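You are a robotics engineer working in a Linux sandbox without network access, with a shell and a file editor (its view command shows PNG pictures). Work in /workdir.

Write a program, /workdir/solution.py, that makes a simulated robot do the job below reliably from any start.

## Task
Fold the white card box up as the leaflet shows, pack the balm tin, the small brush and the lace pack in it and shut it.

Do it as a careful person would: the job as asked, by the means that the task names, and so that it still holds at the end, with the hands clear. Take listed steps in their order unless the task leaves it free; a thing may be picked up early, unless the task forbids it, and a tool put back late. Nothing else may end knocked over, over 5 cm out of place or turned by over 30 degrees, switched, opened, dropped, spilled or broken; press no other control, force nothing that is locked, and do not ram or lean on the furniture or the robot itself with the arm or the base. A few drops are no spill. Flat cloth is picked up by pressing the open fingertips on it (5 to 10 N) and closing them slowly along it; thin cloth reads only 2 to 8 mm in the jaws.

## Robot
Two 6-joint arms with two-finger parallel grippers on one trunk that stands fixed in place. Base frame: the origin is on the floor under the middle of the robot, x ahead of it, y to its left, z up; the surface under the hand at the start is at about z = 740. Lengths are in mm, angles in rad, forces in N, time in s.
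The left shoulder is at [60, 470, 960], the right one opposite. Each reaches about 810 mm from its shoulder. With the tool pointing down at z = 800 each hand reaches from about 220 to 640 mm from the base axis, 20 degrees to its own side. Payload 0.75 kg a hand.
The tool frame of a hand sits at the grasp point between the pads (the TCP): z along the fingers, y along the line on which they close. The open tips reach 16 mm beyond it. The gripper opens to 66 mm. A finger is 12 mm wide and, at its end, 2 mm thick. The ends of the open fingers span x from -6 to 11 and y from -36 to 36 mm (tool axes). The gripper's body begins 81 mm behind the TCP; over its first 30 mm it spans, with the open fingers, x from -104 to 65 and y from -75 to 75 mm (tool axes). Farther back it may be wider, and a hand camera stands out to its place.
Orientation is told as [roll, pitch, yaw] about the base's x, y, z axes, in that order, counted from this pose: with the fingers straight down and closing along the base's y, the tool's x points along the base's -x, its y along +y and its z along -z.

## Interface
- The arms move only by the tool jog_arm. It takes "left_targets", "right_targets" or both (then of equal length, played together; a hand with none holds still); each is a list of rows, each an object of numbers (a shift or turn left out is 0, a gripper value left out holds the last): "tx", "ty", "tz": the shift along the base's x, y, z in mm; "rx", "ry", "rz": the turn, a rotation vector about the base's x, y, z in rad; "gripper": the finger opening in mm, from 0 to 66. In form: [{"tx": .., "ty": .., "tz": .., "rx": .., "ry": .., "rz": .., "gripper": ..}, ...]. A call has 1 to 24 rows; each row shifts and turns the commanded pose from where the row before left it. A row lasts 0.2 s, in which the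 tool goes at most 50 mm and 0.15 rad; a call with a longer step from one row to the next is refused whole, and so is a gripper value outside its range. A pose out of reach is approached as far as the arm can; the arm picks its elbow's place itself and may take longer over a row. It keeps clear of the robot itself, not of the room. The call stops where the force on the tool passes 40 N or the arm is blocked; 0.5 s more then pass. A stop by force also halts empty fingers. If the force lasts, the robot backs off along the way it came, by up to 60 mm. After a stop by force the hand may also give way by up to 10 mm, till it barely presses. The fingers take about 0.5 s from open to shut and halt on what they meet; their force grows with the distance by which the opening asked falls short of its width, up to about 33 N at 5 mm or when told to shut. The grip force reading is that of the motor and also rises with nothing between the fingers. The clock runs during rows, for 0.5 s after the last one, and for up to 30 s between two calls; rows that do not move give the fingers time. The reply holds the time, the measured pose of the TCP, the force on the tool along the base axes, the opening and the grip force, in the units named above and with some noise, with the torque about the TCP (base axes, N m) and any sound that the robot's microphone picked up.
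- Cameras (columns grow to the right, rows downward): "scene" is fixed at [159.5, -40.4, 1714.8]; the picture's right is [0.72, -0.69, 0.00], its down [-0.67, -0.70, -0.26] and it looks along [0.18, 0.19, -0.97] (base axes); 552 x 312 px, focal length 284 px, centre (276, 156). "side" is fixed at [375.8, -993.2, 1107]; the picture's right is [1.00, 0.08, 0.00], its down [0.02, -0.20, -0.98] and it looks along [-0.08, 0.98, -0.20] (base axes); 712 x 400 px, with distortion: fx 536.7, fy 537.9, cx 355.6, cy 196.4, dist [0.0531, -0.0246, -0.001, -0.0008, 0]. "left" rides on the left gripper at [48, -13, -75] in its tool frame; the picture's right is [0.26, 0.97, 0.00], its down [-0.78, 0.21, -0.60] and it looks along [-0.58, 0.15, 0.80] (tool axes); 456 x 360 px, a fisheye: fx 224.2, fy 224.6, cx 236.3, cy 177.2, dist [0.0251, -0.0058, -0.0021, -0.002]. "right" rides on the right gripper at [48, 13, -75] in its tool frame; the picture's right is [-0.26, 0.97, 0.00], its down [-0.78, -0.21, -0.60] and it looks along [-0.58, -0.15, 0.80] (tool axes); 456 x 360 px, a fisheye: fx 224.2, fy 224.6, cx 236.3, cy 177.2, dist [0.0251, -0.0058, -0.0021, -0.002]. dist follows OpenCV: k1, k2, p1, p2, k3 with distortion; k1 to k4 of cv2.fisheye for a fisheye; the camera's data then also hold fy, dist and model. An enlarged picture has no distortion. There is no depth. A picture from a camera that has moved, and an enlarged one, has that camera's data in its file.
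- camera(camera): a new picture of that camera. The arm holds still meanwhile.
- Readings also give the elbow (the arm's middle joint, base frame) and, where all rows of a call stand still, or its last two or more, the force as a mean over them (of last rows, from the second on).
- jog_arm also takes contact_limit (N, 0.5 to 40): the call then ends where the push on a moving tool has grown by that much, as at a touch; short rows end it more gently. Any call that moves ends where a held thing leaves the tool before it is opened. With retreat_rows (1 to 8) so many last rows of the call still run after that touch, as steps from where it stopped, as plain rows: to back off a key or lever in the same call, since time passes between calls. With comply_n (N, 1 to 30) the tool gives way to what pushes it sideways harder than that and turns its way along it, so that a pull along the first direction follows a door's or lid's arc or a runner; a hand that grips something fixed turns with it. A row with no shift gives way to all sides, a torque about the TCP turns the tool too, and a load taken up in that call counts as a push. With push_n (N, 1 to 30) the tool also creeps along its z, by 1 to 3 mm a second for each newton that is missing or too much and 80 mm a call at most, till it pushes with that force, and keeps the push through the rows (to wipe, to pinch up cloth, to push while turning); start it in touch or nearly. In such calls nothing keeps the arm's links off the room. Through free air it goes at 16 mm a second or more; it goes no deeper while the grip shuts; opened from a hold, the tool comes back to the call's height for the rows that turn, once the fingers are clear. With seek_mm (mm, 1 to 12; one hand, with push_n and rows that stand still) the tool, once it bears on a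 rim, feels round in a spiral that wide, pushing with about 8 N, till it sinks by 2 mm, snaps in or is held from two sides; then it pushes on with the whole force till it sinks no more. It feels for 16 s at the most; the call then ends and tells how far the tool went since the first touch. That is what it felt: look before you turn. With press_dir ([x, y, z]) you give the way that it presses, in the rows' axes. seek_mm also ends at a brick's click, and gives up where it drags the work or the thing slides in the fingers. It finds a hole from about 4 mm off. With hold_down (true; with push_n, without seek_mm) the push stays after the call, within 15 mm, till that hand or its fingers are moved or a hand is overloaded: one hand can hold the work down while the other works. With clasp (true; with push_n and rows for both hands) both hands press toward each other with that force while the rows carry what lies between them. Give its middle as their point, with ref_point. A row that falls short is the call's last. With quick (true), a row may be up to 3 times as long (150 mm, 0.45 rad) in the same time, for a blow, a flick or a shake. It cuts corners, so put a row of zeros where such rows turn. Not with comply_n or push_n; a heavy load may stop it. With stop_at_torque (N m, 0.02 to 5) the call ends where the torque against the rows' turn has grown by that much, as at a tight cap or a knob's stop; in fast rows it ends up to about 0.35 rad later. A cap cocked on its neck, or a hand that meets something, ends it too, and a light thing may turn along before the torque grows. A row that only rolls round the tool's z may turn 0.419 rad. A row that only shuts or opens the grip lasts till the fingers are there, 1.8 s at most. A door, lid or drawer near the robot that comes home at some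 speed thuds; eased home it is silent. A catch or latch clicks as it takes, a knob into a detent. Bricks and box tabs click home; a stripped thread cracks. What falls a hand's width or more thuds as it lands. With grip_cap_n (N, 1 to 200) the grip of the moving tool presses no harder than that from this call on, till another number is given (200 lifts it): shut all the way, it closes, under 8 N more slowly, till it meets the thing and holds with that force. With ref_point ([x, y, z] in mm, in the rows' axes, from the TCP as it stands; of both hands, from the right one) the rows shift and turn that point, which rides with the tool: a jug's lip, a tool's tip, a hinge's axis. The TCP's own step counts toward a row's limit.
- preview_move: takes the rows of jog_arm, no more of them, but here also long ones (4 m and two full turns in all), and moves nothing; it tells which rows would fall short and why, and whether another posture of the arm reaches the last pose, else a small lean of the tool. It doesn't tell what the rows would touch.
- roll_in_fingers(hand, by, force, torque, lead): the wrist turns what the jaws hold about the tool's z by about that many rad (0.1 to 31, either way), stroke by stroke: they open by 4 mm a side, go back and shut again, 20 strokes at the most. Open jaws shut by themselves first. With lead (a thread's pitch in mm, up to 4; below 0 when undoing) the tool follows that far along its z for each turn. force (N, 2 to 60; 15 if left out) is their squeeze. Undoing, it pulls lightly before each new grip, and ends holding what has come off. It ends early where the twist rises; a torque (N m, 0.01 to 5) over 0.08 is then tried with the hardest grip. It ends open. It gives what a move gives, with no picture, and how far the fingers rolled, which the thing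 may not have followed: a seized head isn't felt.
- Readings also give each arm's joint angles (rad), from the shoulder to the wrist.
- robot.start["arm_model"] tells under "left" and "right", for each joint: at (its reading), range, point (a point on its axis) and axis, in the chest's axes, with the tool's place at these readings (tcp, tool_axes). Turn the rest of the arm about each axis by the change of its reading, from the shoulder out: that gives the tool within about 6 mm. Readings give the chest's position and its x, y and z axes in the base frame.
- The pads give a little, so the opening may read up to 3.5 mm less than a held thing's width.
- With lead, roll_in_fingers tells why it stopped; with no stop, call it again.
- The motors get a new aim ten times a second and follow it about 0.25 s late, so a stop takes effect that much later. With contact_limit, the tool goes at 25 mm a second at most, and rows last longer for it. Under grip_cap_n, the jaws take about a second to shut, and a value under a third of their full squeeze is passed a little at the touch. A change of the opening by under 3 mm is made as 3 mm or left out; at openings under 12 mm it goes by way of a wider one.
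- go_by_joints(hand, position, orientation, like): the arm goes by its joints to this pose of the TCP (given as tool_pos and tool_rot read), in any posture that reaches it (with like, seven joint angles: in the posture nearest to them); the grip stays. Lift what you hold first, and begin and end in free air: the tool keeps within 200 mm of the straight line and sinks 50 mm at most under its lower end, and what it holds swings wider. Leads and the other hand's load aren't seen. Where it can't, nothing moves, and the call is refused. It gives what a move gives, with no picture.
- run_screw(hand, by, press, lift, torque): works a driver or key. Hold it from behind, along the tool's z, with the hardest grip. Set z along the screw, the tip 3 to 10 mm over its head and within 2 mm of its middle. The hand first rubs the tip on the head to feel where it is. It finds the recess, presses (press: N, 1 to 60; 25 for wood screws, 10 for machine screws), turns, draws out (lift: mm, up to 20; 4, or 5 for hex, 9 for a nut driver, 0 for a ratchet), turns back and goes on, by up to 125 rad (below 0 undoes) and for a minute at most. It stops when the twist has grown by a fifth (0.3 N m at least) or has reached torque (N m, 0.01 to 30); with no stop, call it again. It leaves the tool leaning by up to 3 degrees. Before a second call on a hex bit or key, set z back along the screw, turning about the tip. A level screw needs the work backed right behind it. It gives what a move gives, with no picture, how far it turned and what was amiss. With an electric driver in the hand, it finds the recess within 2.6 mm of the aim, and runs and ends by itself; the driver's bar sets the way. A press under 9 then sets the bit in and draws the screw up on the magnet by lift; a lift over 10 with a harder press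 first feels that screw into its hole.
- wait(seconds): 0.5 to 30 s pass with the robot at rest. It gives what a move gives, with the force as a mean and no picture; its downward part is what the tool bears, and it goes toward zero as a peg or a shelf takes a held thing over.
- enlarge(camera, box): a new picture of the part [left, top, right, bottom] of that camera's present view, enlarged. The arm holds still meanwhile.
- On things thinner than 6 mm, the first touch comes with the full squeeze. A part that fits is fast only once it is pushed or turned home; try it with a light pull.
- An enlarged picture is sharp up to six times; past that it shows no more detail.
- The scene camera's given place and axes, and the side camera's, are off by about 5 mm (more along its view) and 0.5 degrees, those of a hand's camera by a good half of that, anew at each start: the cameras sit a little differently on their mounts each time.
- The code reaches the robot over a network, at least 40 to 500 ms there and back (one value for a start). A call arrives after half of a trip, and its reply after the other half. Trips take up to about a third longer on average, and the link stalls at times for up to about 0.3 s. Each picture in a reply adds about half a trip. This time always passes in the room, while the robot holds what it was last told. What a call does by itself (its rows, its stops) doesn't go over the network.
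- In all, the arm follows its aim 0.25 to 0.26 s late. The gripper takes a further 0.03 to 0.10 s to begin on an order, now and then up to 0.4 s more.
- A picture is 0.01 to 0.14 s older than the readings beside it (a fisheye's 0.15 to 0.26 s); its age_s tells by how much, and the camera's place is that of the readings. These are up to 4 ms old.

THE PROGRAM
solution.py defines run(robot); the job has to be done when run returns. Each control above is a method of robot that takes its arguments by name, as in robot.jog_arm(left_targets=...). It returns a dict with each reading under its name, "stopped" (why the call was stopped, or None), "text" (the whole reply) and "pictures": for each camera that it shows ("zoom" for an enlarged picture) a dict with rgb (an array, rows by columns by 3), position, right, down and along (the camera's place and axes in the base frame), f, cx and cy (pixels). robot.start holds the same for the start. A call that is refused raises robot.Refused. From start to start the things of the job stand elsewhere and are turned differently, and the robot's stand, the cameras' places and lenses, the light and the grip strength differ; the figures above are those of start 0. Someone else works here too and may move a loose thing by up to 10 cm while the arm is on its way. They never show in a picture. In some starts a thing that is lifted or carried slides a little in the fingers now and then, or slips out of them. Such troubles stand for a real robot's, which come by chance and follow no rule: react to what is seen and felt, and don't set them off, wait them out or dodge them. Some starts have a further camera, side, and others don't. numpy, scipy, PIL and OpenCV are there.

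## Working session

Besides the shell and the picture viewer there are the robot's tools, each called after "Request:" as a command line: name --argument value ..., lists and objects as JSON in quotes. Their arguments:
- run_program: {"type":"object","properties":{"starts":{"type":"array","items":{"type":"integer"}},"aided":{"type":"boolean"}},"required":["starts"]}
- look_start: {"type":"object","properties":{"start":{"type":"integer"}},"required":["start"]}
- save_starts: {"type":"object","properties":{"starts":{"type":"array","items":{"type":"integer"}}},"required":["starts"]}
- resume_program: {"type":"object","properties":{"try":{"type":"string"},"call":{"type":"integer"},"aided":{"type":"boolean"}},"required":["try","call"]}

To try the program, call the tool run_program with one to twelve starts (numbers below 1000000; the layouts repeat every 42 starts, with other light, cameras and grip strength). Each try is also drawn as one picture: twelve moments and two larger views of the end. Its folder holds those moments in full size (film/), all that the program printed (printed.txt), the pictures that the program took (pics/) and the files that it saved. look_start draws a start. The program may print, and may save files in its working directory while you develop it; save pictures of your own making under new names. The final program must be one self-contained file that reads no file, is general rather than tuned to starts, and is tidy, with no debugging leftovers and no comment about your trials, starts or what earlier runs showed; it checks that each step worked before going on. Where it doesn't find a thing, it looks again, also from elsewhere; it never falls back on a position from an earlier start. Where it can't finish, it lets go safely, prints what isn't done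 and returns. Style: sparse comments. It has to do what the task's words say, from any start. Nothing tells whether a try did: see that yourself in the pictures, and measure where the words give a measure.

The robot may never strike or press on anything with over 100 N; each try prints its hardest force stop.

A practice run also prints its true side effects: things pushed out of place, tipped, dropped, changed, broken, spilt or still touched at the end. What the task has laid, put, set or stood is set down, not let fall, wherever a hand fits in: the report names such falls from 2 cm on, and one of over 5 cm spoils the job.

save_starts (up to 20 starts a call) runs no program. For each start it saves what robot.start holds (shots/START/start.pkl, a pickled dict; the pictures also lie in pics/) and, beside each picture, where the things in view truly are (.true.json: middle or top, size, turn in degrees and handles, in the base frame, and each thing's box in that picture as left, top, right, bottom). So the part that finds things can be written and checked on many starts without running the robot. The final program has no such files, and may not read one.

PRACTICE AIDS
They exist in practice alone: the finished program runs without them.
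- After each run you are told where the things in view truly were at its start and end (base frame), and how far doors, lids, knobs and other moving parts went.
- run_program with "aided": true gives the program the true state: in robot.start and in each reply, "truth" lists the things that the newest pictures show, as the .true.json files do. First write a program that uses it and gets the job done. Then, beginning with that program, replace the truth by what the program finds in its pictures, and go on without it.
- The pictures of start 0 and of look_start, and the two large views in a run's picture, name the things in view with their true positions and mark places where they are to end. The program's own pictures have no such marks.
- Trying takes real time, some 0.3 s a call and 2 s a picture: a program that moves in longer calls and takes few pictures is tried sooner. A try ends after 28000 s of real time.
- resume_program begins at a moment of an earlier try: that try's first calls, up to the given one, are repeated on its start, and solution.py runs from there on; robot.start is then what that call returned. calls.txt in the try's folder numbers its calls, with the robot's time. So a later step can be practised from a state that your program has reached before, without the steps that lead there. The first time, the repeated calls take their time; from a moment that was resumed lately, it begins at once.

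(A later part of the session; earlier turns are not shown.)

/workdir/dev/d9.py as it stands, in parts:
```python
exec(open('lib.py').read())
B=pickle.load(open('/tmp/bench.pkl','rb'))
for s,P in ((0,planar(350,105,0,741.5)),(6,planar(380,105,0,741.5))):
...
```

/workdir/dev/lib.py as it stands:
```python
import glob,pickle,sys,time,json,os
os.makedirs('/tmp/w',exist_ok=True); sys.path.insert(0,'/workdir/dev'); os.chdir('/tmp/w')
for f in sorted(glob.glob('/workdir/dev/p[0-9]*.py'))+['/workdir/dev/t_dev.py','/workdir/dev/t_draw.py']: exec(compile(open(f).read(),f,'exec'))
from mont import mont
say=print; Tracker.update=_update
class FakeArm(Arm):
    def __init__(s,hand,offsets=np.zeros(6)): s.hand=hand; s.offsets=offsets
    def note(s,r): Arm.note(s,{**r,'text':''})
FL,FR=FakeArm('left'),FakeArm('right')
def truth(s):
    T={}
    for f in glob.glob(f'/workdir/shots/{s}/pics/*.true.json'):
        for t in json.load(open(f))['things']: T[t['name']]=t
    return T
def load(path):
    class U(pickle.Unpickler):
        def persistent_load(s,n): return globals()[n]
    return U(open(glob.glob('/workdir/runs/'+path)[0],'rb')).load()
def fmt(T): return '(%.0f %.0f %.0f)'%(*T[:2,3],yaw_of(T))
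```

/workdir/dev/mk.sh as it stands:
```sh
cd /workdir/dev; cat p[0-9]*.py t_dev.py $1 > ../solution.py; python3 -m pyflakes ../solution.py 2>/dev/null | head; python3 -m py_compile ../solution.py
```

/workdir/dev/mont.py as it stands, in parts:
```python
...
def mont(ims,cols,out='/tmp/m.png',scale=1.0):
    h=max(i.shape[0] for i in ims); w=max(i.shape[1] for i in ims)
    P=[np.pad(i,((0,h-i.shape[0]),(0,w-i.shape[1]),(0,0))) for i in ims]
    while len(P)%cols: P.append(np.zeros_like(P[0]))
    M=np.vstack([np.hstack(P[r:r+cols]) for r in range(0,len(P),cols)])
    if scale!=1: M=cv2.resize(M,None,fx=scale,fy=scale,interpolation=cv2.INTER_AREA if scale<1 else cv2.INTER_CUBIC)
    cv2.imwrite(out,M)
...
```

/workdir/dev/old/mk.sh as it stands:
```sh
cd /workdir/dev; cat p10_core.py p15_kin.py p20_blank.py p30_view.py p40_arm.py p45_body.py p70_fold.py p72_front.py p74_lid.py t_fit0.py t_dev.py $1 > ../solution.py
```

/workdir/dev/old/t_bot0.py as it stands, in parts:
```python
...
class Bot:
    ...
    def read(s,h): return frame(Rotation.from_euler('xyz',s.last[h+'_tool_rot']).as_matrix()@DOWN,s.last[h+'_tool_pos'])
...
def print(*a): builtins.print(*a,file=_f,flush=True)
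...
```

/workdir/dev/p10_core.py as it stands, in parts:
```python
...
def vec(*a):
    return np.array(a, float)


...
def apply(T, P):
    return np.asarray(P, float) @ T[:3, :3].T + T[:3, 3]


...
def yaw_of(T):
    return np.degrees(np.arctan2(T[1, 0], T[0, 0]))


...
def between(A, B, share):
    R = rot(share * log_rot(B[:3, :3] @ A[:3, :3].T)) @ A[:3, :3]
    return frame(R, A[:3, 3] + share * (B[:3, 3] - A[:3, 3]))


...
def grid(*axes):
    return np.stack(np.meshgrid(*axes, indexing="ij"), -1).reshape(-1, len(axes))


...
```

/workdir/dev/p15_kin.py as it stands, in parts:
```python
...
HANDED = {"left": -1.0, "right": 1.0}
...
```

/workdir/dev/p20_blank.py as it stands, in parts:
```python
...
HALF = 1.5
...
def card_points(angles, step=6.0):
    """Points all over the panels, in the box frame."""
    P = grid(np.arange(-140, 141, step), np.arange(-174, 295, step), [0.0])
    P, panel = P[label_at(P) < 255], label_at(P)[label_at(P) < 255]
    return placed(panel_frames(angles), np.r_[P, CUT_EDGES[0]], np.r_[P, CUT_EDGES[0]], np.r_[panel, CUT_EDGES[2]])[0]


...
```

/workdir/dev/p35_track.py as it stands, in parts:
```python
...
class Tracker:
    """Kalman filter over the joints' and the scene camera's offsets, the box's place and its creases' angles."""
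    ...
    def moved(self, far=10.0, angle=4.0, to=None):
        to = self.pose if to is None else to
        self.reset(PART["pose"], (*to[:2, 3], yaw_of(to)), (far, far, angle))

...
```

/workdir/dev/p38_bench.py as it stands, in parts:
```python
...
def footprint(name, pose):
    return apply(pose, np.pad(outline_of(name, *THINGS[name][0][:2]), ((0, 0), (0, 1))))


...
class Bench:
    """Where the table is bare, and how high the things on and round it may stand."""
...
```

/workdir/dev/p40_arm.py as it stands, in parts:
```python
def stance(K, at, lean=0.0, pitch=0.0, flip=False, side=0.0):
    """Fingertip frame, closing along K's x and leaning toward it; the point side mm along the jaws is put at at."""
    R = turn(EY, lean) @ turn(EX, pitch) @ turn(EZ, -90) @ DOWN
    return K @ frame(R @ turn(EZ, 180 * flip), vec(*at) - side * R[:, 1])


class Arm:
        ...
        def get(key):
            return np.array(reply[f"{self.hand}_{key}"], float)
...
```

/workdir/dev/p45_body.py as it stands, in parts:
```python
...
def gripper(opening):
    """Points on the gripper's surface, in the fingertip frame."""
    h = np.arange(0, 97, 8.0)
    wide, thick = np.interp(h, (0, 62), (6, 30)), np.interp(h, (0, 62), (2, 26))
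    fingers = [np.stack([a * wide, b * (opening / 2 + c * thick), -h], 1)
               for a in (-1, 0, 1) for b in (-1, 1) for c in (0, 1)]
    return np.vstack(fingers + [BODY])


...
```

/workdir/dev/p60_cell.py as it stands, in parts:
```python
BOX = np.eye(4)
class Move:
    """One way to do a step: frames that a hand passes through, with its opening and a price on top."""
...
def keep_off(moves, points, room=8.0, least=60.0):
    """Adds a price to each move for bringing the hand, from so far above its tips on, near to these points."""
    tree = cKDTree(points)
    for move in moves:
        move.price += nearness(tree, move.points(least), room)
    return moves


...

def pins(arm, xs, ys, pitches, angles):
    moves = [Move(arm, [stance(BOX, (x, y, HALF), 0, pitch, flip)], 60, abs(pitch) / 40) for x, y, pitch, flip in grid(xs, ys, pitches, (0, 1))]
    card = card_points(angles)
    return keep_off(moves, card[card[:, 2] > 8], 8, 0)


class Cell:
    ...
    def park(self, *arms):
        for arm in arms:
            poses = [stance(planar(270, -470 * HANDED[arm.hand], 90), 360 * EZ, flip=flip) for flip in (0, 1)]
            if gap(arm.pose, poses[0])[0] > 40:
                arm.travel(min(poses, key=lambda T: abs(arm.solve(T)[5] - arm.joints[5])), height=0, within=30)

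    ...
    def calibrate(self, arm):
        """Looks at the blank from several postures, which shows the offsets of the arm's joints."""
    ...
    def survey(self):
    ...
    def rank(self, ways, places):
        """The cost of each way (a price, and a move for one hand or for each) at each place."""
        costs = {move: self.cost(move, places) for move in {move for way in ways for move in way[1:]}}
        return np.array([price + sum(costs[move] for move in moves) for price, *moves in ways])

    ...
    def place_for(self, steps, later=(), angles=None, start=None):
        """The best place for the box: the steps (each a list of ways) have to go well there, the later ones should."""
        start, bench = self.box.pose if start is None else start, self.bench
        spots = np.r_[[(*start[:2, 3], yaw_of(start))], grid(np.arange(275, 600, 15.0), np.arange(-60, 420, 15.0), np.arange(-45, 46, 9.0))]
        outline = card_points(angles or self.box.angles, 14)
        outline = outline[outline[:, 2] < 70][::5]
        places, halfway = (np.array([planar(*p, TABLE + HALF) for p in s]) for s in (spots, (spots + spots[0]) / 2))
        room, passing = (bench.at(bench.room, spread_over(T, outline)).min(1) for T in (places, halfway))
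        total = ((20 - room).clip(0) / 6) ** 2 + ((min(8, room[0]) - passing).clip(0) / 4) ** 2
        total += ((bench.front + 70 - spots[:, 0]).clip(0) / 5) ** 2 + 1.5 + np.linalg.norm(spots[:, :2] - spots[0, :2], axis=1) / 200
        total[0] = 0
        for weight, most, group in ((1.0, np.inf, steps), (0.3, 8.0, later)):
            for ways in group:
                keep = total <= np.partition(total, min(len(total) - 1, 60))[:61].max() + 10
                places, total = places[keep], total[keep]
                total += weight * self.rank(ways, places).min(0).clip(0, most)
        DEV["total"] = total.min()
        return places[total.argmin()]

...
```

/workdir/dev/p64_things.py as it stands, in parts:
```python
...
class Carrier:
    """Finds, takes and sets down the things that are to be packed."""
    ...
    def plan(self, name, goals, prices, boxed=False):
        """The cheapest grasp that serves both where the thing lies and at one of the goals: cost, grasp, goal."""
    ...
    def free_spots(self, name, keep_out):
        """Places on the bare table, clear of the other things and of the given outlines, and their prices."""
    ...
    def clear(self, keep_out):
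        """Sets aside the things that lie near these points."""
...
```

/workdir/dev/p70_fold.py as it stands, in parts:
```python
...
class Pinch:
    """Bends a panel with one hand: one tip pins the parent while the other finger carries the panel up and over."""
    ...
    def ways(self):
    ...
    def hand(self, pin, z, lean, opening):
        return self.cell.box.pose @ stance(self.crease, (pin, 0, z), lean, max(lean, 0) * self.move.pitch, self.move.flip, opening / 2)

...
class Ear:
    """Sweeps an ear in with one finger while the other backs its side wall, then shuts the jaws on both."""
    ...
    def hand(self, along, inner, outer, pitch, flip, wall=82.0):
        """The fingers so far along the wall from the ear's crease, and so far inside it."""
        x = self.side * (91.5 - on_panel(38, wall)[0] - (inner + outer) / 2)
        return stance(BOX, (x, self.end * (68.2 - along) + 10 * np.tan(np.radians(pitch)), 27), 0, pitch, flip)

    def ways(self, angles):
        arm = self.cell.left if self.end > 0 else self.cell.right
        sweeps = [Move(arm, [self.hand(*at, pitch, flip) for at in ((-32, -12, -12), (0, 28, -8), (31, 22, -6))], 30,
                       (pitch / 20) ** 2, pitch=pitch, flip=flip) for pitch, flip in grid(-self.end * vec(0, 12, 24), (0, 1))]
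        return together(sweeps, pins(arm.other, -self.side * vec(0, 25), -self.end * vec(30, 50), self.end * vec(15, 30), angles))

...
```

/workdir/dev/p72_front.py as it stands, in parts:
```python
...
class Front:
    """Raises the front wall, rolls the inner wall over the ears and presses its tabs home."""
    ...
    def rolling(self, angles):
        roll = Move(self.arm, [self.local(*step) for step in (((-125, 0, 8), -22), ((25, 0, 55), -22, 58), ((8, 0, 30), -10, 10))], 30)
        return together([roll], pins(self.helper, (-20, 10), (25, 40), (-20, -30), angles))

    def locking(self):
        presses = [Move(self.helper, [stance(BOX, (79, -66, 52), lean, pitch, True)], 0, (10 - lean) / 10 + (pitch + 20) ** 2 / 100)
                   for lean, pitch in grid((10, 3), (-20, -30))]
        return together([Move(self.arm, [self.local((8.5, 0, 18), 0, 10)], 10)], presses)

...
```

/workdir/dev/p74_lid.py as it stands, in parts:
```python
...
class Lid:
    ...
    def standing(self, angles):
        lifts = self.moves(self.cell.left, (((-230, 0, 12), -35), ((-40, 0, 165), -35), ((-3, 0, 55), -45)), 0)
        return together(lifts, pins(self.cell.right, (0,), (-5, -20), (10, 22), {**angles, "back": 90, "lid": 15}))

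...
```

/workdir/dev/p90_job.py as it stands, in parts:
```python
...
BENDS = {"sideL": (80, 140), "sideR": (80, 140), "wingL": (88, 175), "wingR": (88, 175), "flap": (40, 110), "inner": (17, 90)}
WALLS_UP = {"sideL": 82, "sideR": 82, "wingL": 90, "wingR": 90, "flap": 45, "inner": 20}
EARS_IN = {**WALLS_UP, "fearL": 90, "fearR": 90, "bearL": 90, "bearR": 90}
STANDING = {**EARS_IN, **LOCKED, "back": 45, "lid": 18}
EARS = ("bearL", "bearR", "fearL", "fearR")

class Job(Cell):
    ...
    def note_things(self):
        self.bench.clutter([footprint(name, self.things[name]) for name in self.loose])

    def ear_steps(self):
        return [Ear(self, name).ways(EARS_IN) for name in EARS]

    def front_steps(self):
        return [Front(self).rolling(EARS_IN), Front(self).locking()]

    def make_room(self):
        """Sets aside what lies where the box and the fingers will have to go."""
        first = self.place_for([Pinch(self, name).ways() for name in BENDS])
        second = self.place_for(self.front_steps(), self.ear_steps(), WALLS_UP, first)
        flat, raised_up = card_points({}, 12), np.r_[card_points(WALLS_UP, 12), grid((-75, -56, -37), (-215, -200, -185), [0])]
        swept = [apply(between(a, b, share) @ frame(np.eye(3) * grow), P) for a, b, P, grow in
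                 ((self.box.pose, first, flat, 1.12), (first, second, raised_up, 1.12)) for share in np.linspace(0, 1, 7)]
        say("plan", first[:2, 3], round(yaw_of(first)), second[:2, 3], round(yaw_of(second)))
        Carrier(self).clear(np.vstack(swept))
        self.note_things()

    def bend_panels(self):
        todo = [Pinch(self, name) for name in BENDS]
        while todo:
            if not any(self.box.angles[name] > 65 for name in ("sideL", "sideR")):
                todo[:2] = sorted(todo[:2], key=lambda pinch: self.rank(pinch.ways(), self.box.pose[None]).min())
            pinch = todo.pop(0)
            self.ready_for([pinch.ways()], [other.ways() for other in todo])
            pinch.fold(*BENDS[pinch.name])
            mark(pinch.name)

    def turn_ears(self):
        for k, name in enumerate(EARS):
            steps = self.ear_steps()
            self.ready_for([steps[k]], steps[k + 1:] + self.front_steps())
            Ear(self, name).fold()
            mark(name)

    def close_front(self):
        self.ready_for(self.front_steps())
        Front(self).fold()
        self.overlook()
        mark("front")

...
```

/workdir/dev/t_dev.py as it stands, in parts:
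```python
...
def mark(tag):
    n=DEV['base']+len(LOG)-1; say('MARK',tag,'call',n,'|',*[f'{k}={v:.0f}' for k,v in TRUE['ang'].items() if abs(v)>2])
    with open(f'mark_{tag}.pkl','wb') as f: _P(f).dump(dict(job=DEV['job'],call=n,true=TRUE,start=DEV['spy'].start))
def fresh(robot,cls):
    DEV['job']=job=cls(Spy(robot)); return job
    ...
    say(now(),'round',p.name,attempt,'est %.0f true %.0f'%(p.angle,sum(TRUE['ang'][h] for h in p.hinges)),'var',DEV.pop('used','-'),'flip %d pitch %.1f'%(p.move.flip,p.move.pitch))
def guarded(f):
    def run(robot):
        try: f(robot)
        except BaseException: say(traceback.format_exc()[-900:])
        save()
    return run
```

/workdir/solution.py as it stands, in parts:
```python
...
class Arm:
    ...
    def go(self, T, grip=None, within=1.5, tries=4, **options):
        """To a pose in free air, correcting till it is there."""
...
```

```bash
cd /workdir/dev; python3 - <<'E'
def sub(f,a,b):
    s=open(f).read(); assert a in s,(f,a[:40]); open(f,'w').write(s.replace(a,b))
sub('p45_body.py','np.interp(h, (0, 62), (6, 30))','np.interp(h, (0, 20, 62), (5, 10, 30))')
sub('p60_cell.py','''def pins(arm, xs, ys, pitches, angles):
    moves = [Move(arm, [stance(BOX, (x, y, HALF), 0, pitch, flip)], 60, abs(pitch) / 40) for x, y, pitch, flip in grid(xs, ys, pitches, (0, 1))]
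    card = card_points(angles)
    return keep_off(moves, card[card[:, 2] > 8], 8, 0)
''','''def pins(arm, xs, ys, angles):
    """Ways to hold the box down with two fingertips; of the given rows, earlier ones hold better."""
    moves = [Move(arm, [stance(BOX, (x, y, HALF), 0, pitch * HANDED[arm.hand], flip)], 60, pitch / 40 + abs(y - ys[0]) / 40)
             for x, y, pitch, flip in grid(xs, ys, (12, 22, 32), (0, 1))]
    card = card_points(angles)
    return sorted(keep_off(moves, card[card[:, 2] > 10], 8, 0), key=lambda move: move.price)[:36]
''')
sub('p70_fold.py','''pins(arm.other, -self.side * vec(0, 25), -self.end * vec(30, 50), self.end * vec(15, 30), angles))''','''pins(arm.other, (0, -25 * self.side), (-10, -25, -98) if self.end > 0 else (20, 35, 50), angles))''')
sub('p72_front.py','pins(self.helper, (-20, 10), (25, 40), (-20, -30), angles)','pins(self.helper, (-15, 15), (0, 12, 25, 98), angles)')
sub('p74_lid.py','pins(self.cell.right, (0,), (-5, -20), (10, 22), ','pins(self.cell.right, (0,), (5, -5, -20), ')
s=open('p90_job.py').read()
s=s.replace('EARS = ("bearL", "bearR", "fearL", "fearR")','EARS = ("fearR", "fearL", "bearL", "bearR")')
i=s.index('    def ear_steps'); j=s.index('    def bend_panels')
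s=s[:i]+'''    def ear_steps(self):
        return [Ear(self, name).ways({**WALLS_UP, **dict.fromkeys(EARS[:k], 90)}) for k, name in enumerate(EARS)]

    def front_steps(self):
        return [Front(self).rolling(EARS_IN), Front(self).locking()]

    def make_room(self):
        """Sets aside what lies where the box and the fingers will have to go."""
        ears, front = self.ear_steps(), self.front_steps()
        place, swept = self.box.pose, []
        for steps, later, angles in ([([Pinch(self, name).ways() for name in BENDS], [], {})]
                                     + [([ears[k]], ears[k + 1:] + front, WALLS_UP) for k in range(4)] + [(front, [], WALLS_UP)]):
            before, place = place, self.place_for(steps, later, angles, place)
            say("plan", fmt(place), [round(self.rank(w, place[None]).min()) for w in steps])
            outline = card_points(angles, 12) * 1.1
            swept += [apply(between(before, place, share), outline) for share in np.linspace(0, 1, 6)]
        swept.append(apply(place, grid((-80, -56, -32), (-225, -205), [0])))
        self.swept = np.vstack(swept)
        if "plan only" in DEV: return
        Carrier(self).clear(np.vstack(swept))
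        self.note_things()

'''+s[j:]
open('p90_job.py','w').write(s)
sub('p60_cell.py','outline = card_points(angles or self.box.angles, 14)','outline = card_points(self.box.angles if angles is None else angles, 14)')
sub('t_dev.py','def guarded',"def fmt(T): return '(%.0f %.0f %.0f)'%(*T[:2,3],yaw_of(T))\ndef guarded")
E
cat > d8.py <<'E'
exec(open('lib.py').read())
B=pickle.load(open('/tmp/bench.pkl','rb')); DEV['plan only']=1; ims=[]
for s in B:
    j=Job.__new__(Job); j.box=Tracker(); j.left,j.right=j.arms=FL,FR; FL.other,FR.other=FR,FL; j.loose=list(THINGS)
    j.bench=Bench.__new__(Bench); j.bench.__dict__=B[s][0]; j.box.moved(1,1,B[s][1]); j.things=dict(B[s][2]); t=time.time(); o=[]
    say=lambda *a: o.append(a[1]+str(a[2]).replace(' ','')); j.make_room(); o=[x if i==0 or x[:x.index(')')]!=o[i-1][:o[i-1].index(')')] else x[x.index(')')+1:] for i,x in enumerate(o)]
    c=Carrier(j); tree=cKDTree(j.swept[:,:2]); b=j.bench
    im=np.ascontiguousarray(np.dstack([np.clip(b.height,0,255),np.clip(b.room*2,0,160),(b.room>0)*80]).astype(np.uint8))
    px=lambda P:np.round((P[:,:2]-b.low)/b.cell).astype(np.int32)[:,::-1]
    for u in px(j.swept): cv2.circle(im,tuple(map(int,u)),2,(200,200,200),-1)
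    for n in sorted(THINGS,key=lambda n:j.things[n][1,3]):
        cv2.polylines(im,[px(footprint(n,j.things[n]))],True,(0,0,255))
        if tree.query(footprint(n,j.things[n])[:,:2])[0].min()<=14:
            cost,m,g=c.plan(n,*c.free_spots(n,j.swept)); j.things[n]=g; o.append('%s %s %.0f'%(n[:2],m.arm.hand[0],cost)); cv2.fillConvexPoly(im,px(footprint(n,g)),(0,255,255))
    print(s,*o,'%.0fs'%(time.time()-t)); ims.append(im[::-1,::-1][20:-30,30:-20])
mont(ims,4,scale=0.7)
E
python3 d8.py
```

```text
0 (380 180 -9)[0,1,0,1,0,0] (350 75 -9)[2] [1] [2] [2] (335 105 0)[4,3] sm r 0 ba r 1 la l 14 16s
2 (380 180 -9)[0,1,0,1,0,0] (350 75 -9)[2] [1] [2] [2] (335 105 0)[4,3] sm r 0 13s
3 (365 150 0)[1,1,0,1,0,2] (350 75 -9)[2] [1] [2] [2] (305 135 0)[4,5] sm r 4 la r 12 8s
6 (470 330 0)[0,1,0,1,0,0] (365 60 -9)[2] [1] [2] [3] (380 105 0)[4,6] ba r 2 sm l 12 16s
7 (410 210 0)[0,1,0,1,0,0] (350 75 -9)[2] [1] [2] [2] (335 105 0)[4,3] sm r 2 12s
9 (440 270 9)[0,1,0,1,0,0] (350 75 -9)[2] [1] [2] [2] (335 105 0)[4,3] ba r 1 sm r 2 14s
12 (425 225 0)[0,1,0,1,0,0] (350 75 -9)[2] [1] [2] [2] (335 105 0)[4,3] sm r 0 la r 2 ba r 1 17s
15 (455 255 0)[0,1,0,1,0,0] (365 60 -9)[2] [1] [2] [3] (380 105 0)[4,6] sm r 1 ba r 1 la r 3 21s
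16 (455 285 9)[0,1,0,1,0,0] (350 75 -9)[2] [1] [2] [2] (335 105 0)[4,3] sm r 1 la r 35 ba r 3 22s
17 (410 210 0)[0,1,0,1,0,0] (365 60 -9)[2] [1] [2] [3] (335 105 0)[4,3] ba r 1 sm r 4 20s
18 (380 180 -9)[0,1,0,1,0,0] (350 75 -9)[2] [1] [2] [2] (335 105 0)[4,3] la r 1 sm r 2 23s
19 (365 135 -9)[1,1,0,1,0,2] (350 75 -9)[2] [1] [2] [2] (335 105 0)[4,3] sm r 0 la r 1 ba r 2 15s
```

View /tmp/m.png

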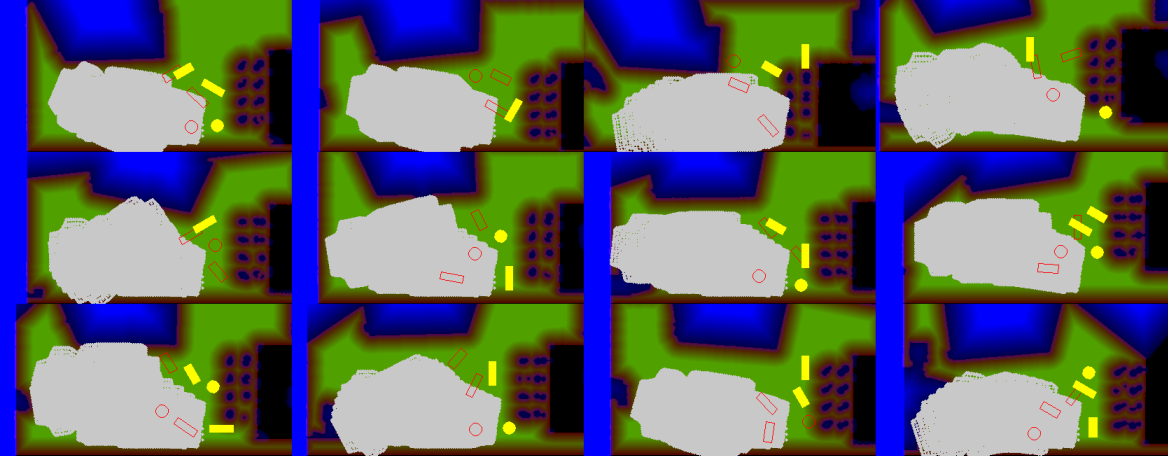

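```bash
cd /workdir/dev; cat > e2.py <<'E'
VARIANTS=[(12,6,21),(12,0,21),(20,6,21),(9,8,15)]
def variant(k):
    DEV['n']=DEV.get('n',-1)+1; v=VARIANTS[DEV['n']%len(VARIANTS)]; DEV['used']=v; return v
DEV['variant']=variant
@guarded
def run(robot):
    j=fresh(robot,Job); DEV['tell']=('taken','placed'); DEV['show']=('flattened','shut','swept','squeezed','ridge')
    j.survey(); j.calibrate(j.right); j.park(j.right); mark('cal')
    j.make_room(); mark('room')
    j.bend_panels(); j.turn_ears(); j.close_front()
E
sh mk.sh e2.py
```

```text
(no output)
```

Request:
run_program --starts '[0,6,12]' --aided true

```text
start 0: the program ran to its end; ended at 1577 s after 1271 calls; force stops 2, the hardest at 44 N; side effects: none; picture: runs/047_start0/film.png
truly, at the start (base frame, mm): white card box middle [341.0, 210.0, 741.0], turned -23.0 degrees; balm tin middle [292.0, -71.0, 750.0], turned 72.0 degrees; white card box inside top [341.0, 211.0, 743.0], turned -23.0 degrees; small brush middle [418.0, -101.0, 750.0], turned -133.0 degrees; lace pack middle [518.0, 9.0, 749.0], turned 121.0 degrees; white card box back wall middle [379.0, 298.0, 741.0], turned to -0.0 degrees (shut 90.0, open 0.0); white card box lid middle [414.0, 382.0, 741.0], turned to -0.0 degrees (shut 90.0, open 0.0); white card box right lid wing middle [513.0, 343.0, 741.0], turned to 0.0 degrees (shut 90.0, open 0.0); white card box right back ear middle [485.0, 252.0, 741.0], turned to 0.0 degrees (shut 90.0, open 0.0); white card box lid flap middle [448.0, 462.0, 741.0], turned to 0.0 degrees (shut 90.0, open 0.0); box leaflet middle [677.0, 257.0, 873.0], turned -88.0 degrees; white card box left lid wing middle [319.0, 426.0, 741.0], turned to 0.0 degrees (shut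 90.0, open 0.0); white card box right side middle [447.0, 164.0, 741.0], turned to 0.0 degrees (shut 90.0, open 0.0); white card box left back ear middle [272.0, 344.0, 741.0], turned to 0.0 degrees (shut 90.0, open 0.0); white card box inner wall middle [281.0, 71.0, 741.0], turned to -0.0 degrees (shut 90.0, open 0.0); white card box left side middle [234.0, 256.0, 741.0], turned to 0.0 degrees (shut 90.0, open 0.0)
truly, at the end (base frame, mm): white card box middle [342.0, 67.0, 741.0], turned -12.0 degrees; balm tin middle [302.0, -181.0, 750.0], turned 169.0 degrees; white card box inside top [343.0, 69.0, 743.0], turned -12.0 degrees; small brush middle [459.0, -168.0, 750.0], turned -119.0 degrees; lace pack middle [530.0, -39.0, 749.0], turned 119.0 degrees; blue cream dauber middle [320.0, -285.0, 769.0], turned -90.0 degrees; black cream dauber middle [395.0, -285.0, 769.0], turned -90.0 degrees; brown cream jar middle [320.0, -355.0, 760.0], turned -90.0 degrees; white cream jar middle [395.0, -355.0, 760.0], turned -90.0 degrees; white cream dauber middle [470.0, -285.0, 769.0], turned -90.0 degrees; black cream jar middle [470.0, -355.0, 760.0], turned -90.0 degrees; white card box inner wall middle [312.0, -80.0, 749.0], turned to 5.5 degrees (shut 90.0, open 0.0); brown cream dauber middle [545.0, -285.0, 769.0], turned -90.0 degrees; white card box right front ear middle [418.0, -48.0, 765.0], turned to -0.4 degrees (shut 90.0, open 0.0); white card box lid flap middle [397.0, 330.0, 755.0], turned to 41.5 degrees (shut 90.0, open 0.0); white card box left lid wing middle [297.0, 271.0, 760.0], turned to 93.4 degrees (shut 90.0, open 0.0)
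truly, parts that move: white card box back wall turns from 90 (shut) to 0 (open) degrees: -0 at the start, -0.7 to 0.5 on the way, 0 at the end; white card box lid turns from 90 (shut) to 0 (open) degrees: -0 at the start, -0.2 to 0.2 on the way, -0.2 at the end; white card box right lid wing turns from 90 (shut) to 0 (open) degrees: 0 at the start, 0 to 163.8 on the way, 88.4 at the end; white card box right back ear turns from 90 (shut) to 0 (open) degrees: 0 at the start, -1.4 to 0.5 on the way, -1.3 at the end; white card box lid flap turns from 90 (shut) to 0 (open) degrees: 0 at the start, 0 to 86.2 on the way, 41.5 at the end; white card box left lid wing turns from 90 (shut) to 0 (open) degrees: 0 at the start, 0 to 169.5 on the way, 93.4 at the end; white card box right side turns from 90 (shut) to 0 (open) degrees: 0 at the start, 0 to 134.6 on the way, 77.2 at the end; white card box left back ear turns from 90 (shut) to 0 (open) degrees: 0 at the start, -1.1 to 0.5 on the way, -0.8 at the end

start 6: the program ran to its end; ended at 123 s after 70 calls; force stops 0; side effects: none; picture: runs/047_start6/film.png
truly, at the start (base frame, mm): white card box middle [459.0, 330.0, 741.0], turned 29.0 degrees; balm tin middle [435.0, -10.0, 750.0], turned 101.0 degrees; white card box inside top [458.0, 332.0, 743.0], turned 29.0 degrees; small brush middle [556.0, 62.0, 750.0], turned -171.0 degrees; lace pack middle [609.0, -91.0, 749.0], turned -70.0 degrees; white card box back wall middle [412.0, 415.0, 741.0], turned to -0.0 degrees (shut 90.0, open 0.0); white card box front wall middle [505.0, 246.0, 741.0], turned to -0.0 degrees (shut 90.0, open 0.0); white card box right side middle [561.0, 386.0, 741.0], turned to 0.0 degrees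 (shut 90.0, open 0.0); blue cream dauber middle [420.0, -185.0, 769.0], turned -90.0 degrees; white card box wall top middle [518.0, 221.0, 741.0], turned to -0.0 degrees (shut 90.0, open 0.0); white card box left side middle [357.0, 275.0, 741.0], turned to 0.0 degrees (shut 90.0, open 0.0); white card box right back ear middle [514.0, 470.0, 741.0], turned to 0.0 degrees (shut 90.0, open 0.0); white card box right front ear middle [607.0, 301.0, 741.0], turned to -0.0 degrees (shut 90.0, open 0.0); white card box inner wall middle [531.0, 197.0, 741.0], turned to 0.0 degrees (shut 90.0, open 0.0); white card box left back ear middle [311.0, 359.0, 741.0], turned to 0.0 degrees (shut 90.0, open 0.0); white card box left front ear middle [404.0, 189.0, 741.0], turned to -0.0 degrees (shut 90.0, open 0.0)
truly, at the end (base frame, mm): white card box middle [459.0, 330.0, 741.0], turned 29.0 degrees; balm tin middle [521.0, -130.0, 750.0], turned 79.0 degrees; white card box inside top [458.0, 332.0, 743.0], turned 29.0 degrees; small brush middle [556.0, 62.0, 750.0], turned -171.0 degrees; lace pack middle [609.0, -91.0, 749.0], turned -70.0 degrees; brown cream jar middle [420.0, -255.0, 760.0], turned -90.0 degrees; white cream jar middle [495.0, -255.0, 760.0], turned -90.0 degrees; blue cream dauber middle [420.0, -185.0, 769.0], turned -90.0 degrees; black cream dauber middle [495.0, -185.0, 769.0], turned -90.0 degrees; white card box left lid wing middle [275.0, 447.0, 741.0], turned to 0.0 degrees (shut 90.0, open 0.0); black cream jar middle [570.0, -255.0, 760.0], turned -90.0 degrees; white card box lid middle [369.0, 495.0, 741.0], turned to 0.0 degrees (shut 90.0, open 0.0); white card box lid flap middle [327.0, 571.0, 741.0], turned to 0.0 degrees (shut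 90.0, open 0.0); white card box left back ear middle [311.0, 359.0, 741.0], turned to 0.0 degrees (shut 90.0, open 0.0); white cream dauber middle [570.0, -185.0, 769.0], turned -90.0 degrees; white card box back wall middle [412.0, 415.0, 741.0], turned to -0.0 degrees (shut 90.0, open 0.0)
truly, parts that move: white card box back wall turns from 90 (shut) to 0 (open) degrees: -0 at the start, -0 to -0 on the way, -0 at the end; white card box front wall turns from 90 (shut) to 0 (open) degrees: -0 at the start, -0 to -0 on the way, -0 at the end; white card box right side turns from 90 (shut) to 0 (open) degrees: 0 at the start, 0 to 0 on the way, 0 at the end; white card box wall top turns from 90 (shut) to 0 (open) degrees: -0 at the start, -0 to -0 on the way, -0 at the end; white card box left side turns from 90 (shut) to 0 (open) degrees: 0 at the start, 0 to 0 on the way, 0 at the end; white card box right back ear turns from 90 (shut) to 0 (open) degrees: 0 at the start, 0 to 0 on the way, 0 at the end; white card box right front ear turns from 90 (shut) to 0 (open) degrees: -0 at the start, -0 to -0 on the way, -0 at the end; white card box inner wall turns from 90 (shut) to 0 (open) degrees: 0 at the start, 0 to 0 on the way, 0 at the end

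start 12: the program ran to its end; ended at 1653 s after 1321 calls; force stops 4, the hardest at 46 N; side effects: none; picture: runs/047_start12/film.png
truly, at the start (base frame, mm): white card box middle [392.0, 300.0, 741.0], turned -7.0 degrees; balm tin middle [303.0, -1.0, 750.0], turned -113.0 degrees; white card box inside top [392.0, 302.0, 743.0], turned -7.0 degrees; small brush middle [383.0, -189.0, 750.0], turned -138.0 degrees; lace pack middle [504.0, -46.0, 749.0], turned 39.0 degrees; white card box back wall middle [404.0, 395.0, 741.0], turned to -0.0 degrees (shut 90.0, open 0.0); white card box left side middle [277.0, 313.0, 741.0], turned to 0.0 degrees (shut 90.0, open 0.0); white card box left back ear middle [288.0, 409.0, 741.0], turned to 0.0 degrees (shut 90.0, open 0.0); white card box front wall middle [381.0, 204.0, 741.0], turned to -0.0 degrees (shut 90.0, open 0.0); white card box right side middle [508.0, 286.0, 741.0], turned to 0.0 degrees (shut 90.0, open 0.0); white card box right back ear middle [519.0, 381.0, 741.0], turned to 0.0 degrees (shut 90.0, open 0.0); white card box wall top middle [378.0, 177.0, 741.0], turned to -0.0 degrees (shut 90.0, open 0.0); white card box lid middle [414.0, 486.0, 741.0], turned to 0.0 degrees (shut 90.0, open 0.0); white card box left front ear middle [266.0, 217.0, 741.0], turned to -0.0 degrees (shut 90.0, open 0.0); white card box inner wall middle [374.0, 149.0, 741.0], turned to 0.0 degrees (shut 90.0, open 0.0); white card box right front ear middle [496.0, 189.0, 741.0], turned to -0.0 degrees (shut 90.0, open 0.0)
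truly, at the end (base frame, mm): white card box middle [348.0, 66.0, 742.0], turned -10.0 degrees; balm tin middle [506.0, -151.0, 750.0], turned -161.0 degrees; white card box inside top [348.0, 67.0, 743.0], turned -10.0 degrees; small brush middle [391.0, -202.0, 750.0], turned 0.0 degrees; lace pack middle [504.0, -46.0, 749.0], turned 39.0 degrees; black cream dauber middle [395.0, -285.0, 769.0], turned -90.0 degrees; blue cream dauber middle [320.0, -285.0, 769.0], turned -90.0 degrees; white cream dauber middle [470.0, -285.0, 769.0], turned -90.0 degrees; white cream jar middle [395.0, -355.0, 760.0], turned -90.0 degrees; brown cream jar middle [320.0, -355.0, 760.0], turned -90.0 degrees; white card box inner wall middle [323.0, -82.0, 750.0], turned to 19.7 degrees (shut 90.0, open 0.0); black cream jar middle [470.0, -355.0, 760.0], turned -90.0 degrees; white card box right front ear middle [427.0, -46.0, 766.0], turned to 1.1 degrees (shut 90.0, open 0.0); brown cream dauber middle [545.0, -285.0, 769.0], turned -90.0 degrees; white card box wall top middle [328.0, -57.0, 742.0], turned to 0.0 degrees (shut 90.0, open 0.0); white card box lid flap middle [393.0, 331.0, 755.0], turned to 40.4 degrees (shut 90.0, open 0.0)
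truly, parts that move: white card box back wall turns from 90 (shut) to 0 (open) degrees: -0 at the start, -0.5 to 0.5 on the way, 0 at the end; white card box left side turns from 90 (shut) to 0 (open) degrees: 0 at the start, 0 to 130.5 on the way, 74.8 at the end; white card box left back ear turns from 90 (shut) to 0 (open) degrees: 0 at the start, -1.1 to 0.3 on the way, -0.5 at the end; white card box front wall turns from 90 (shut) to 0 (open) degrees: -0 at the start, -1.4 to 0.6 on the way, 0 at the end; white card box right side turns from 90 (shut) to 0 (open) degrees: 0 at the start, 0 to 135.6 on the way, 77.4 at the end; white card box right back ear turns from 90 (shut) to 0 (open) degrees: 0 at the start, -3 to 0.6 on the way, -1.3 at the end; white card box wall top turns from 90 (shut) to 0 (open) degrees: -0 at the start, -0.1 to 8.8 on the way, 0 at the end; white card box lid turns from 90 (shut) to 0 (open) degrees: 0 at the start, -0.2 to 0.2 on the way, -0.2 at the end
```

```bash
cd /workdir/runs; cat > ../dev/o.sh <<'E'
# usage: o.sh run_start [grep -v pattern]
grep -v -E "look [lrs] ok [0-9/]+ [-0-9 ]+(err -?[0-3] -?[0-3] -?[01]\.[0-9])? *$|${2:-zzzz}" /workdir/runs/$1/out.txt | cut -c1-${3:-150}
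E
sh ../dev/o.sh 047_start0 'plan|MARK' | head -150; echo; tail -n 8 047_start6/out.txt
```

```text
#8 look s ok 379/379 341 206 -23 err 2 -4 -0.1
#43 spot small r q0.82 418 -98 46 err -0 3 -1
#47 taken [-1.   0.9  2.8] w31.0 g20 Fz5 
#54 placed [-3.6  0.3  2.1] w31.0 g20 Fz8 
#60 spot small s q0.87 463 -161 60 err 4 7 -1
#64 spot balm  r q0.78 292 -69 -8 err 0 2 -80
#71 taken [-0.1  2.6  4.9] w49.9 g19 Fz4 
#77 placed [-1.   2.1  4.4] w49.9 g19 Fz8 
#82 spot balm  s q0.72 306 -178 -8 err 4 3 3
#85 spot lace  l q0.79 520 8 122 err 2 -1 1
#90 taken [-0.2 -1.4  7. ] w37.1 g19 Fz2 
#101 placed [-0.3 -1.   6.5] w37.0 g19 Fz6 
#107 spot lace  s q0.92 535 -38 120 err 5 1 1
#107 shift to [380. 195.] 0 2.9
#173 shift to [380. 195.] 0 2.8
#238 shift to [380. 180.] 0 2.8
#305 look l ok 195/196 381 169 -14 err 4 3 1.2
#308 look l ok 116/116 382 169 -14 err 4 3 1.0
#308 round sideR 0 est 0 true 0 var - flip 1 pitch 0.0
#328 look l ok 115/115 380 168 -15 err 4 2 1.2 sideR 1/0
#328 round sideR 1 est 1 true 0 var (12, 6, 21) flip 1 pitch 0.0
#349 look l ok 117/117 382 166 -16 err 4 3 0.5 sideR 2/1
#349 round sideR 2 est 2 true 1 var (12, 0, 21) flip 1 pitch 0.0
#367 look l ok 113/113 380 166 -16 err 5 3 0.2 sideR 16/16
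#367 round sideR 3 est 16 true 16 var (20, 6, 21) flip 1 pitch 0.0
#393 look l ok 113/114 372 170 -17 err 5 2 0.8 sideR 23/24
#393 round sideR 4 est 23 true 24 var - flip 1 pitch 0.0
#406 STOP stopped in row 2 (left hand): the held thing left the tool; the comman
#414 look l ok 107/110 367 173 -18 err 5 3 1.1 sideR 32/32
#414 round sideR 5 est 32 true 32 var - flip 1 pitch -0.5
#438 look l BAD 64/110 367 173 -18 err 16 3 3.1
#438 look l ok 103/105 356 177 -20 err 4 2 1.2 sideR 42/42
#438 round sideR 6 est 42 true 42 var - flip 1 pitch -0.5
#463 look l ok 96/102 348 180 -21 err 5 4 0.9 sideR 62/62
#463 round sideR 7 est 62 true 62 var - flip 1 pitch -0.5
#487 look l ok 100/106 346 181 -22 err 6 3 1.2 sideR 71/72
#487 round sideR 8 est 71 true 72 var - flip 1 pitch -0.5
#512 look l ok 99/106 344 181 -22 err 5 4 0.9 sideR 74/75
#512 round sideR 9 est 74 true 75 var - flip 1 pitch -0.5
#537 look l ok 100/106 343 181 -23 err 5 4 0.4 sideR 74/75
#537 round sideR 10 est 74 true 75 var - flip 1 pitch -0.5
#561 look l ok 101/108 341 181 -23 err 6 3 1.2 sideR 75/75
#561 round sideR 11 est 75 true 75 var - flip 1 pitch -0.5
#588 look l ok 100/108 339 181 -23 err 6 2 0.7 sideR 75/75
#588 round sideR 12 est 75 true 75 var - flip 1 pitch -0.5
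#588 shift to [380. 180.] -9 2.4
#590 look l ok 105/126 339 181 -23 err 5 3 0.8
#599 look l ok 115/116 379 182 -9 err 5 3 0.5
#604 look l ok 146/151 379 182 -9 err 5 3 0.5
#604 round sideL 0 est -0 true 0 var - flip 1 pitch 0.0
#614 look l ok 142/143 388 182 -9 err 4 6 0.6 sideL 20/18
#614 round sideL 1 est 20 true 18 var (9, 8, 15) flip 1 pitch 0.0
#631 look l ok 135/138 392 180 -9 err 4 7 0.8 sideL 32/32
#631 round sideL 2 est 32 true 32 var - flip 1 pitch 0.0
#653 look l ok 105/124 402 178 -11 err -1 8 -0.5 sideL 67/61
#653 round sideL 3 est 67 true 61 var - flip 1 pitch 0.0
#675 look l ok 126/128 409 175 -10 err 1 8 1.1 sideL 70/68
#675 round sideL 4 est 70 true 68 var - flip 1 pitch 0.0
#696 look l ok 124/126 413 173 -10 err 3 7 1.1 sideL 72/72
#696 round sideL 5 est 72 true 72 var - flip 1 pitch 0.0
#718 look l ok 123/127 416 171 -10 err 2 8 1.3 sideL 73/73
#718 round sideL 6 est 73 true 73 var - flip 1 pitch 0.0
#739 look l ok 120/125 417 170 -9 err 2 8 0.6 sideL 73/73
#739 round sideL 7 est 73 true 73 var - flip 1 pitch 0.0
#761 look l ok 125/130 418 168 -9 err 3 7 0.6 sideL 77/77
#761 round sideL 8 est 77 true 77 var - flip 1 pitch 0.0
#784 look l ok 125/129 418 169 -9 err 2 8 0.6 sideL 78/78
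#784 round sideL 9 est 78 true 78 var - flip 1 pitch 0.0
#807 look l ok 124/129 418 168 -10 err 3 7 1.5 sideL 79/79
#807 round sideL 10 est 79 true 79 var - flip 1 pitch 0.0
#830 look l ok 127/131 420 166 -9 err 2 8 0.7 sideL 79/79
#830 round sideL 11 est 79 true 79 var - flip 1 pitch 0.0
#854 look l ok 124/130 422 165 -9 err 3 7 1.1 sideL 79/79
#854 round sideL 12 est 79 true 79 var - flip 1 pitch -0.5
#854 shift to [380. 180.] -9 2.2
#858 look l ok 108/139 423 163 -9 err 4 5 1.1
#865 look l ok 105/105 378 180 -9 err 4 5 1.3
#868 look l ok 251/262 378 180 -9 err 4 4 1.3
#868 round wingL 0 est -0 true 0 var - flip 0 pitch 0.0
#877 STOP stopped in row 1 (left hand): the force on the tool passed its limit a
#882 look l ok 248/259 377 180 -8 err 4 4 0.6 wingL 8/0?5
#882 round wingL 1 est 8 true 0 var (12, 6, 21) flip 0 pitch 0.0
#895 look l ok 292/318 382 180 -8 err 5 4 1.1 wingL 18/18
#895 round wingL 2 est 18 true 18 var (12, 0, 21) flip 0 pitch 0.0
#911 look l ok 299/339 388 179 -8 err 5 4 1.1 wingL 38/38
#911 round wingL 3 est 38 true 38 var - flip 0 pitch 0.0
#928 look l ok 268/415 396 177 -9 err 2 4 1.4
#928 round wingL 4 est 54 true 74 var - flip 0 pitch 0.0
#945 look l ok 308/394 404 177 -9 err 2 4 0.4 wingL 82/83
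#945 round wingL 5 est 82 true 83 var - flip 0 pitch 0.0
#964 flattened [-56.  199.3   2.6] w20.3 g0 Fz24 | sideR=73 sideL=78 wingL=170 | 401 173 742 -9 0
#969 look l ok 266/318 406 177 -8 err 1 4 0.5 wingL 95/94
#969 round wingL 6 est 95 true 94 var - flip 0 pitch 0.0
#969 shift to [395. 195.] 0 2.5
#972 look l ok 121/121 408 177 -8 err 3 5 0.9
#980 look l ok 103/103 394 197 0 err 4 5 1.1
#983 look l ok 151/182 394 196 -0 err 4 4 0.9
#983 round wingR 0 est -0 true 1 var - flip 1 pitch -0.5
#996 look l ok 158/165 392 193 2 err 7 3 0.8 wingR 25/21
#996 round wingR 1 est 25 true 21 var (20, 6, 21) flip 1 pitch -0.5
#1017 look l BAD 58/173 392 193 2 err 17 6 -2.2
#1017 look l ok 116/120 381 189 5 err 5 3 0.7 wingR 27/24
#1017 round wingR 2 est 27 true 24 var - flip 1 pitch -0.5
#1036 STOP stopped in row 2 (left hand): the force on the tool passed its limit a
#1040 look l ok 165/174 379 186 6 err 6 2 0.4 wingR 41/38
#1040 round wingR 3 est 41 true 38 var - flip 1 pitch -0.5
#1060 look l BAD 56/184 379 186 6 err 19 7 -3.6
#1060 look l ok 112/123 367 178 11 err 6 1 0.5 wingR 41/39
#1063 look l ok 186/199 367 179 10 err 6 2 0.5
#1063 round wingR 4 est 42 true 39 var - flip 1 pitch -0.5
#1082 look l ok 138/160 358 176 12 err 8 0 0.9 wingR 69/68
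#1082 round wingR 5 est 69 true 68 var - flip 1 pitch -0.5
#1102 flattened [ 62.5 197.6   3.3] w23.2 g0 Fz15 | wingR=164 wingL=94 | 355 173 742 11 0
#1107 look l ok 203/252 355 176 13 err 8 1 1.6 wingR 89/89
#1107 round wingR 6 est 89 true 89 var - flip 1 pitch -0.5
#1110 look l ok 55/66 354 177 13 err 8 1 1.5
#1110 round flap 0 est -0 true 1 var - flip 1 pitch 0.0
#1123 look l ok 44/64 357 173 13 err 5 11 1.3 flap 39/20?5
#1123 round flap 1 est 39 true 20 var (9, 8, 15) flip 1 pitch 0.0
#1138 STOP stopped in row 1 (left hand): the held thing left the tool; the comman
#1143 look l BAD 32/61 357 173 13 err 4 26 1.3
#1143 look l ok 57/57 362 151 13 err 5 3 1.2 flap 25/26
#1143 round flap 2 est 25 true 26 var - flip 1 pitch 0.0
#1156 STOP stopped in row 1 (left hand): the held thing left the tool; the comman
#1161 look l ok 41/60 362 148 13 err 4 14 1.1 flap 60/42?5
#1161 round flap 3 est 60 true 42 var - flip 1 pitch 0.0
#1161 shift to [365. 150.] -27 1.9
#1164 look l BAD 72/131 362 148 13 err 4 14 1.1 flap 60/42?5
#1164 look l ok 123/124 367 136 13 err 6 2 0.9 flap 60/42?5
#1171 look l ok 103/106 364 149 -28 err 2 6 0.4 flap 60/42?5
#1174 look l BAD 36/105 364 149 -28 err 2 6 0.4 flap 60/42?5
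#1174 look l BAD 57/108 364 149 -28 err 2 6 0.4 flap 60/42?5
#1178 look s ok 364/449 362 146 -28 err 2 3 0.3 flap 58/42?5
#1181 look l ok 88/106 364 149 -28 err 2 6 0.4 flap 58/42?4
#1181 round inner 0 est 0 true -0 var - flip 0 pitch 0.0
#1200 look l ok 101/104 366 154 -27 err 2 6 0.6 top 4/9?5 flap 58/42?4
#1200 round inner 1 est 9 true 8 var (12, 6, 21) flip 0 pitch 0.0
#1222 look l ok 99/107 368 159 -27 err 2 5 0.8 top 9/10?6 inner 9/6?6 flap 58/42?4
#1222 round inner 2 est 19 true 15 var - flip 0 pitch 0.0
#1222 shift to [350.  75.] -9 9.1
#1225 look l ok 130/133 369 159 -27 err 3 5 0.8 flap 58/42?4
#1235 look l ok 109/110 350 76 -9 err 6 5 0.7 flap 58/42?4
#1240 look l ok 108/144 349 77 -9 err 5 6 0.9 flap 57/42?4
#1249 look r BAD 50/138 349 77 -9 err 4 8 0.9 flap 57/42?4
#1249 look r ok 96/136 348 70 -9 err 4 0 1.0 flap 57/42?4
#1249 ear fearR 0 est 0 true 0 24.0 0.0 top=10 inner=6 flap=42 wingR=88 | 344 70 741 -10 0
#1258 swept [ 93.3 -31.5  27.2] w27.5 g0 Fz2 | sideR=120 | 345 70 741 -10 0
#1260 shut [ 89.9 -27.2  27.4] w13.9 g0 Fz2 | sideR=114 | 345 69 741 -10 0
#1264 look r BAD 74/145 348 70 -9 err 4 5 3.0 flap 57/42?4 fearR 84/-0?12
#1264 look r BAD 77/142 348 70 -9 err 4 5 3.0 flap 57/42?4 fearR 84/-0?12

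    ~~~~~~~~~~~~~~^^^^^^^^^^^^^^^^^
  File "solution.py", line 891, in park
    arm.travel(min(poses, key=lambda T: abs(arm.solve(T)[5] - arm.joints[5])), height=0, within=30)
    ~~~~~~~~~~^^^^^^^^^^^^^^^^^^^^^^^^^^^^^^^^^^^^^^^^^^^^^^^^^^^^^^^^^^^^^^^^^^^^^^^^^^^^^^^^^^^^^
  File "solution.py", line 783, in travel
    raise Stuck(f"the {self.hand} arm is held up on its way")
<run_path>.Stuck: the right arm is held up on its way
```

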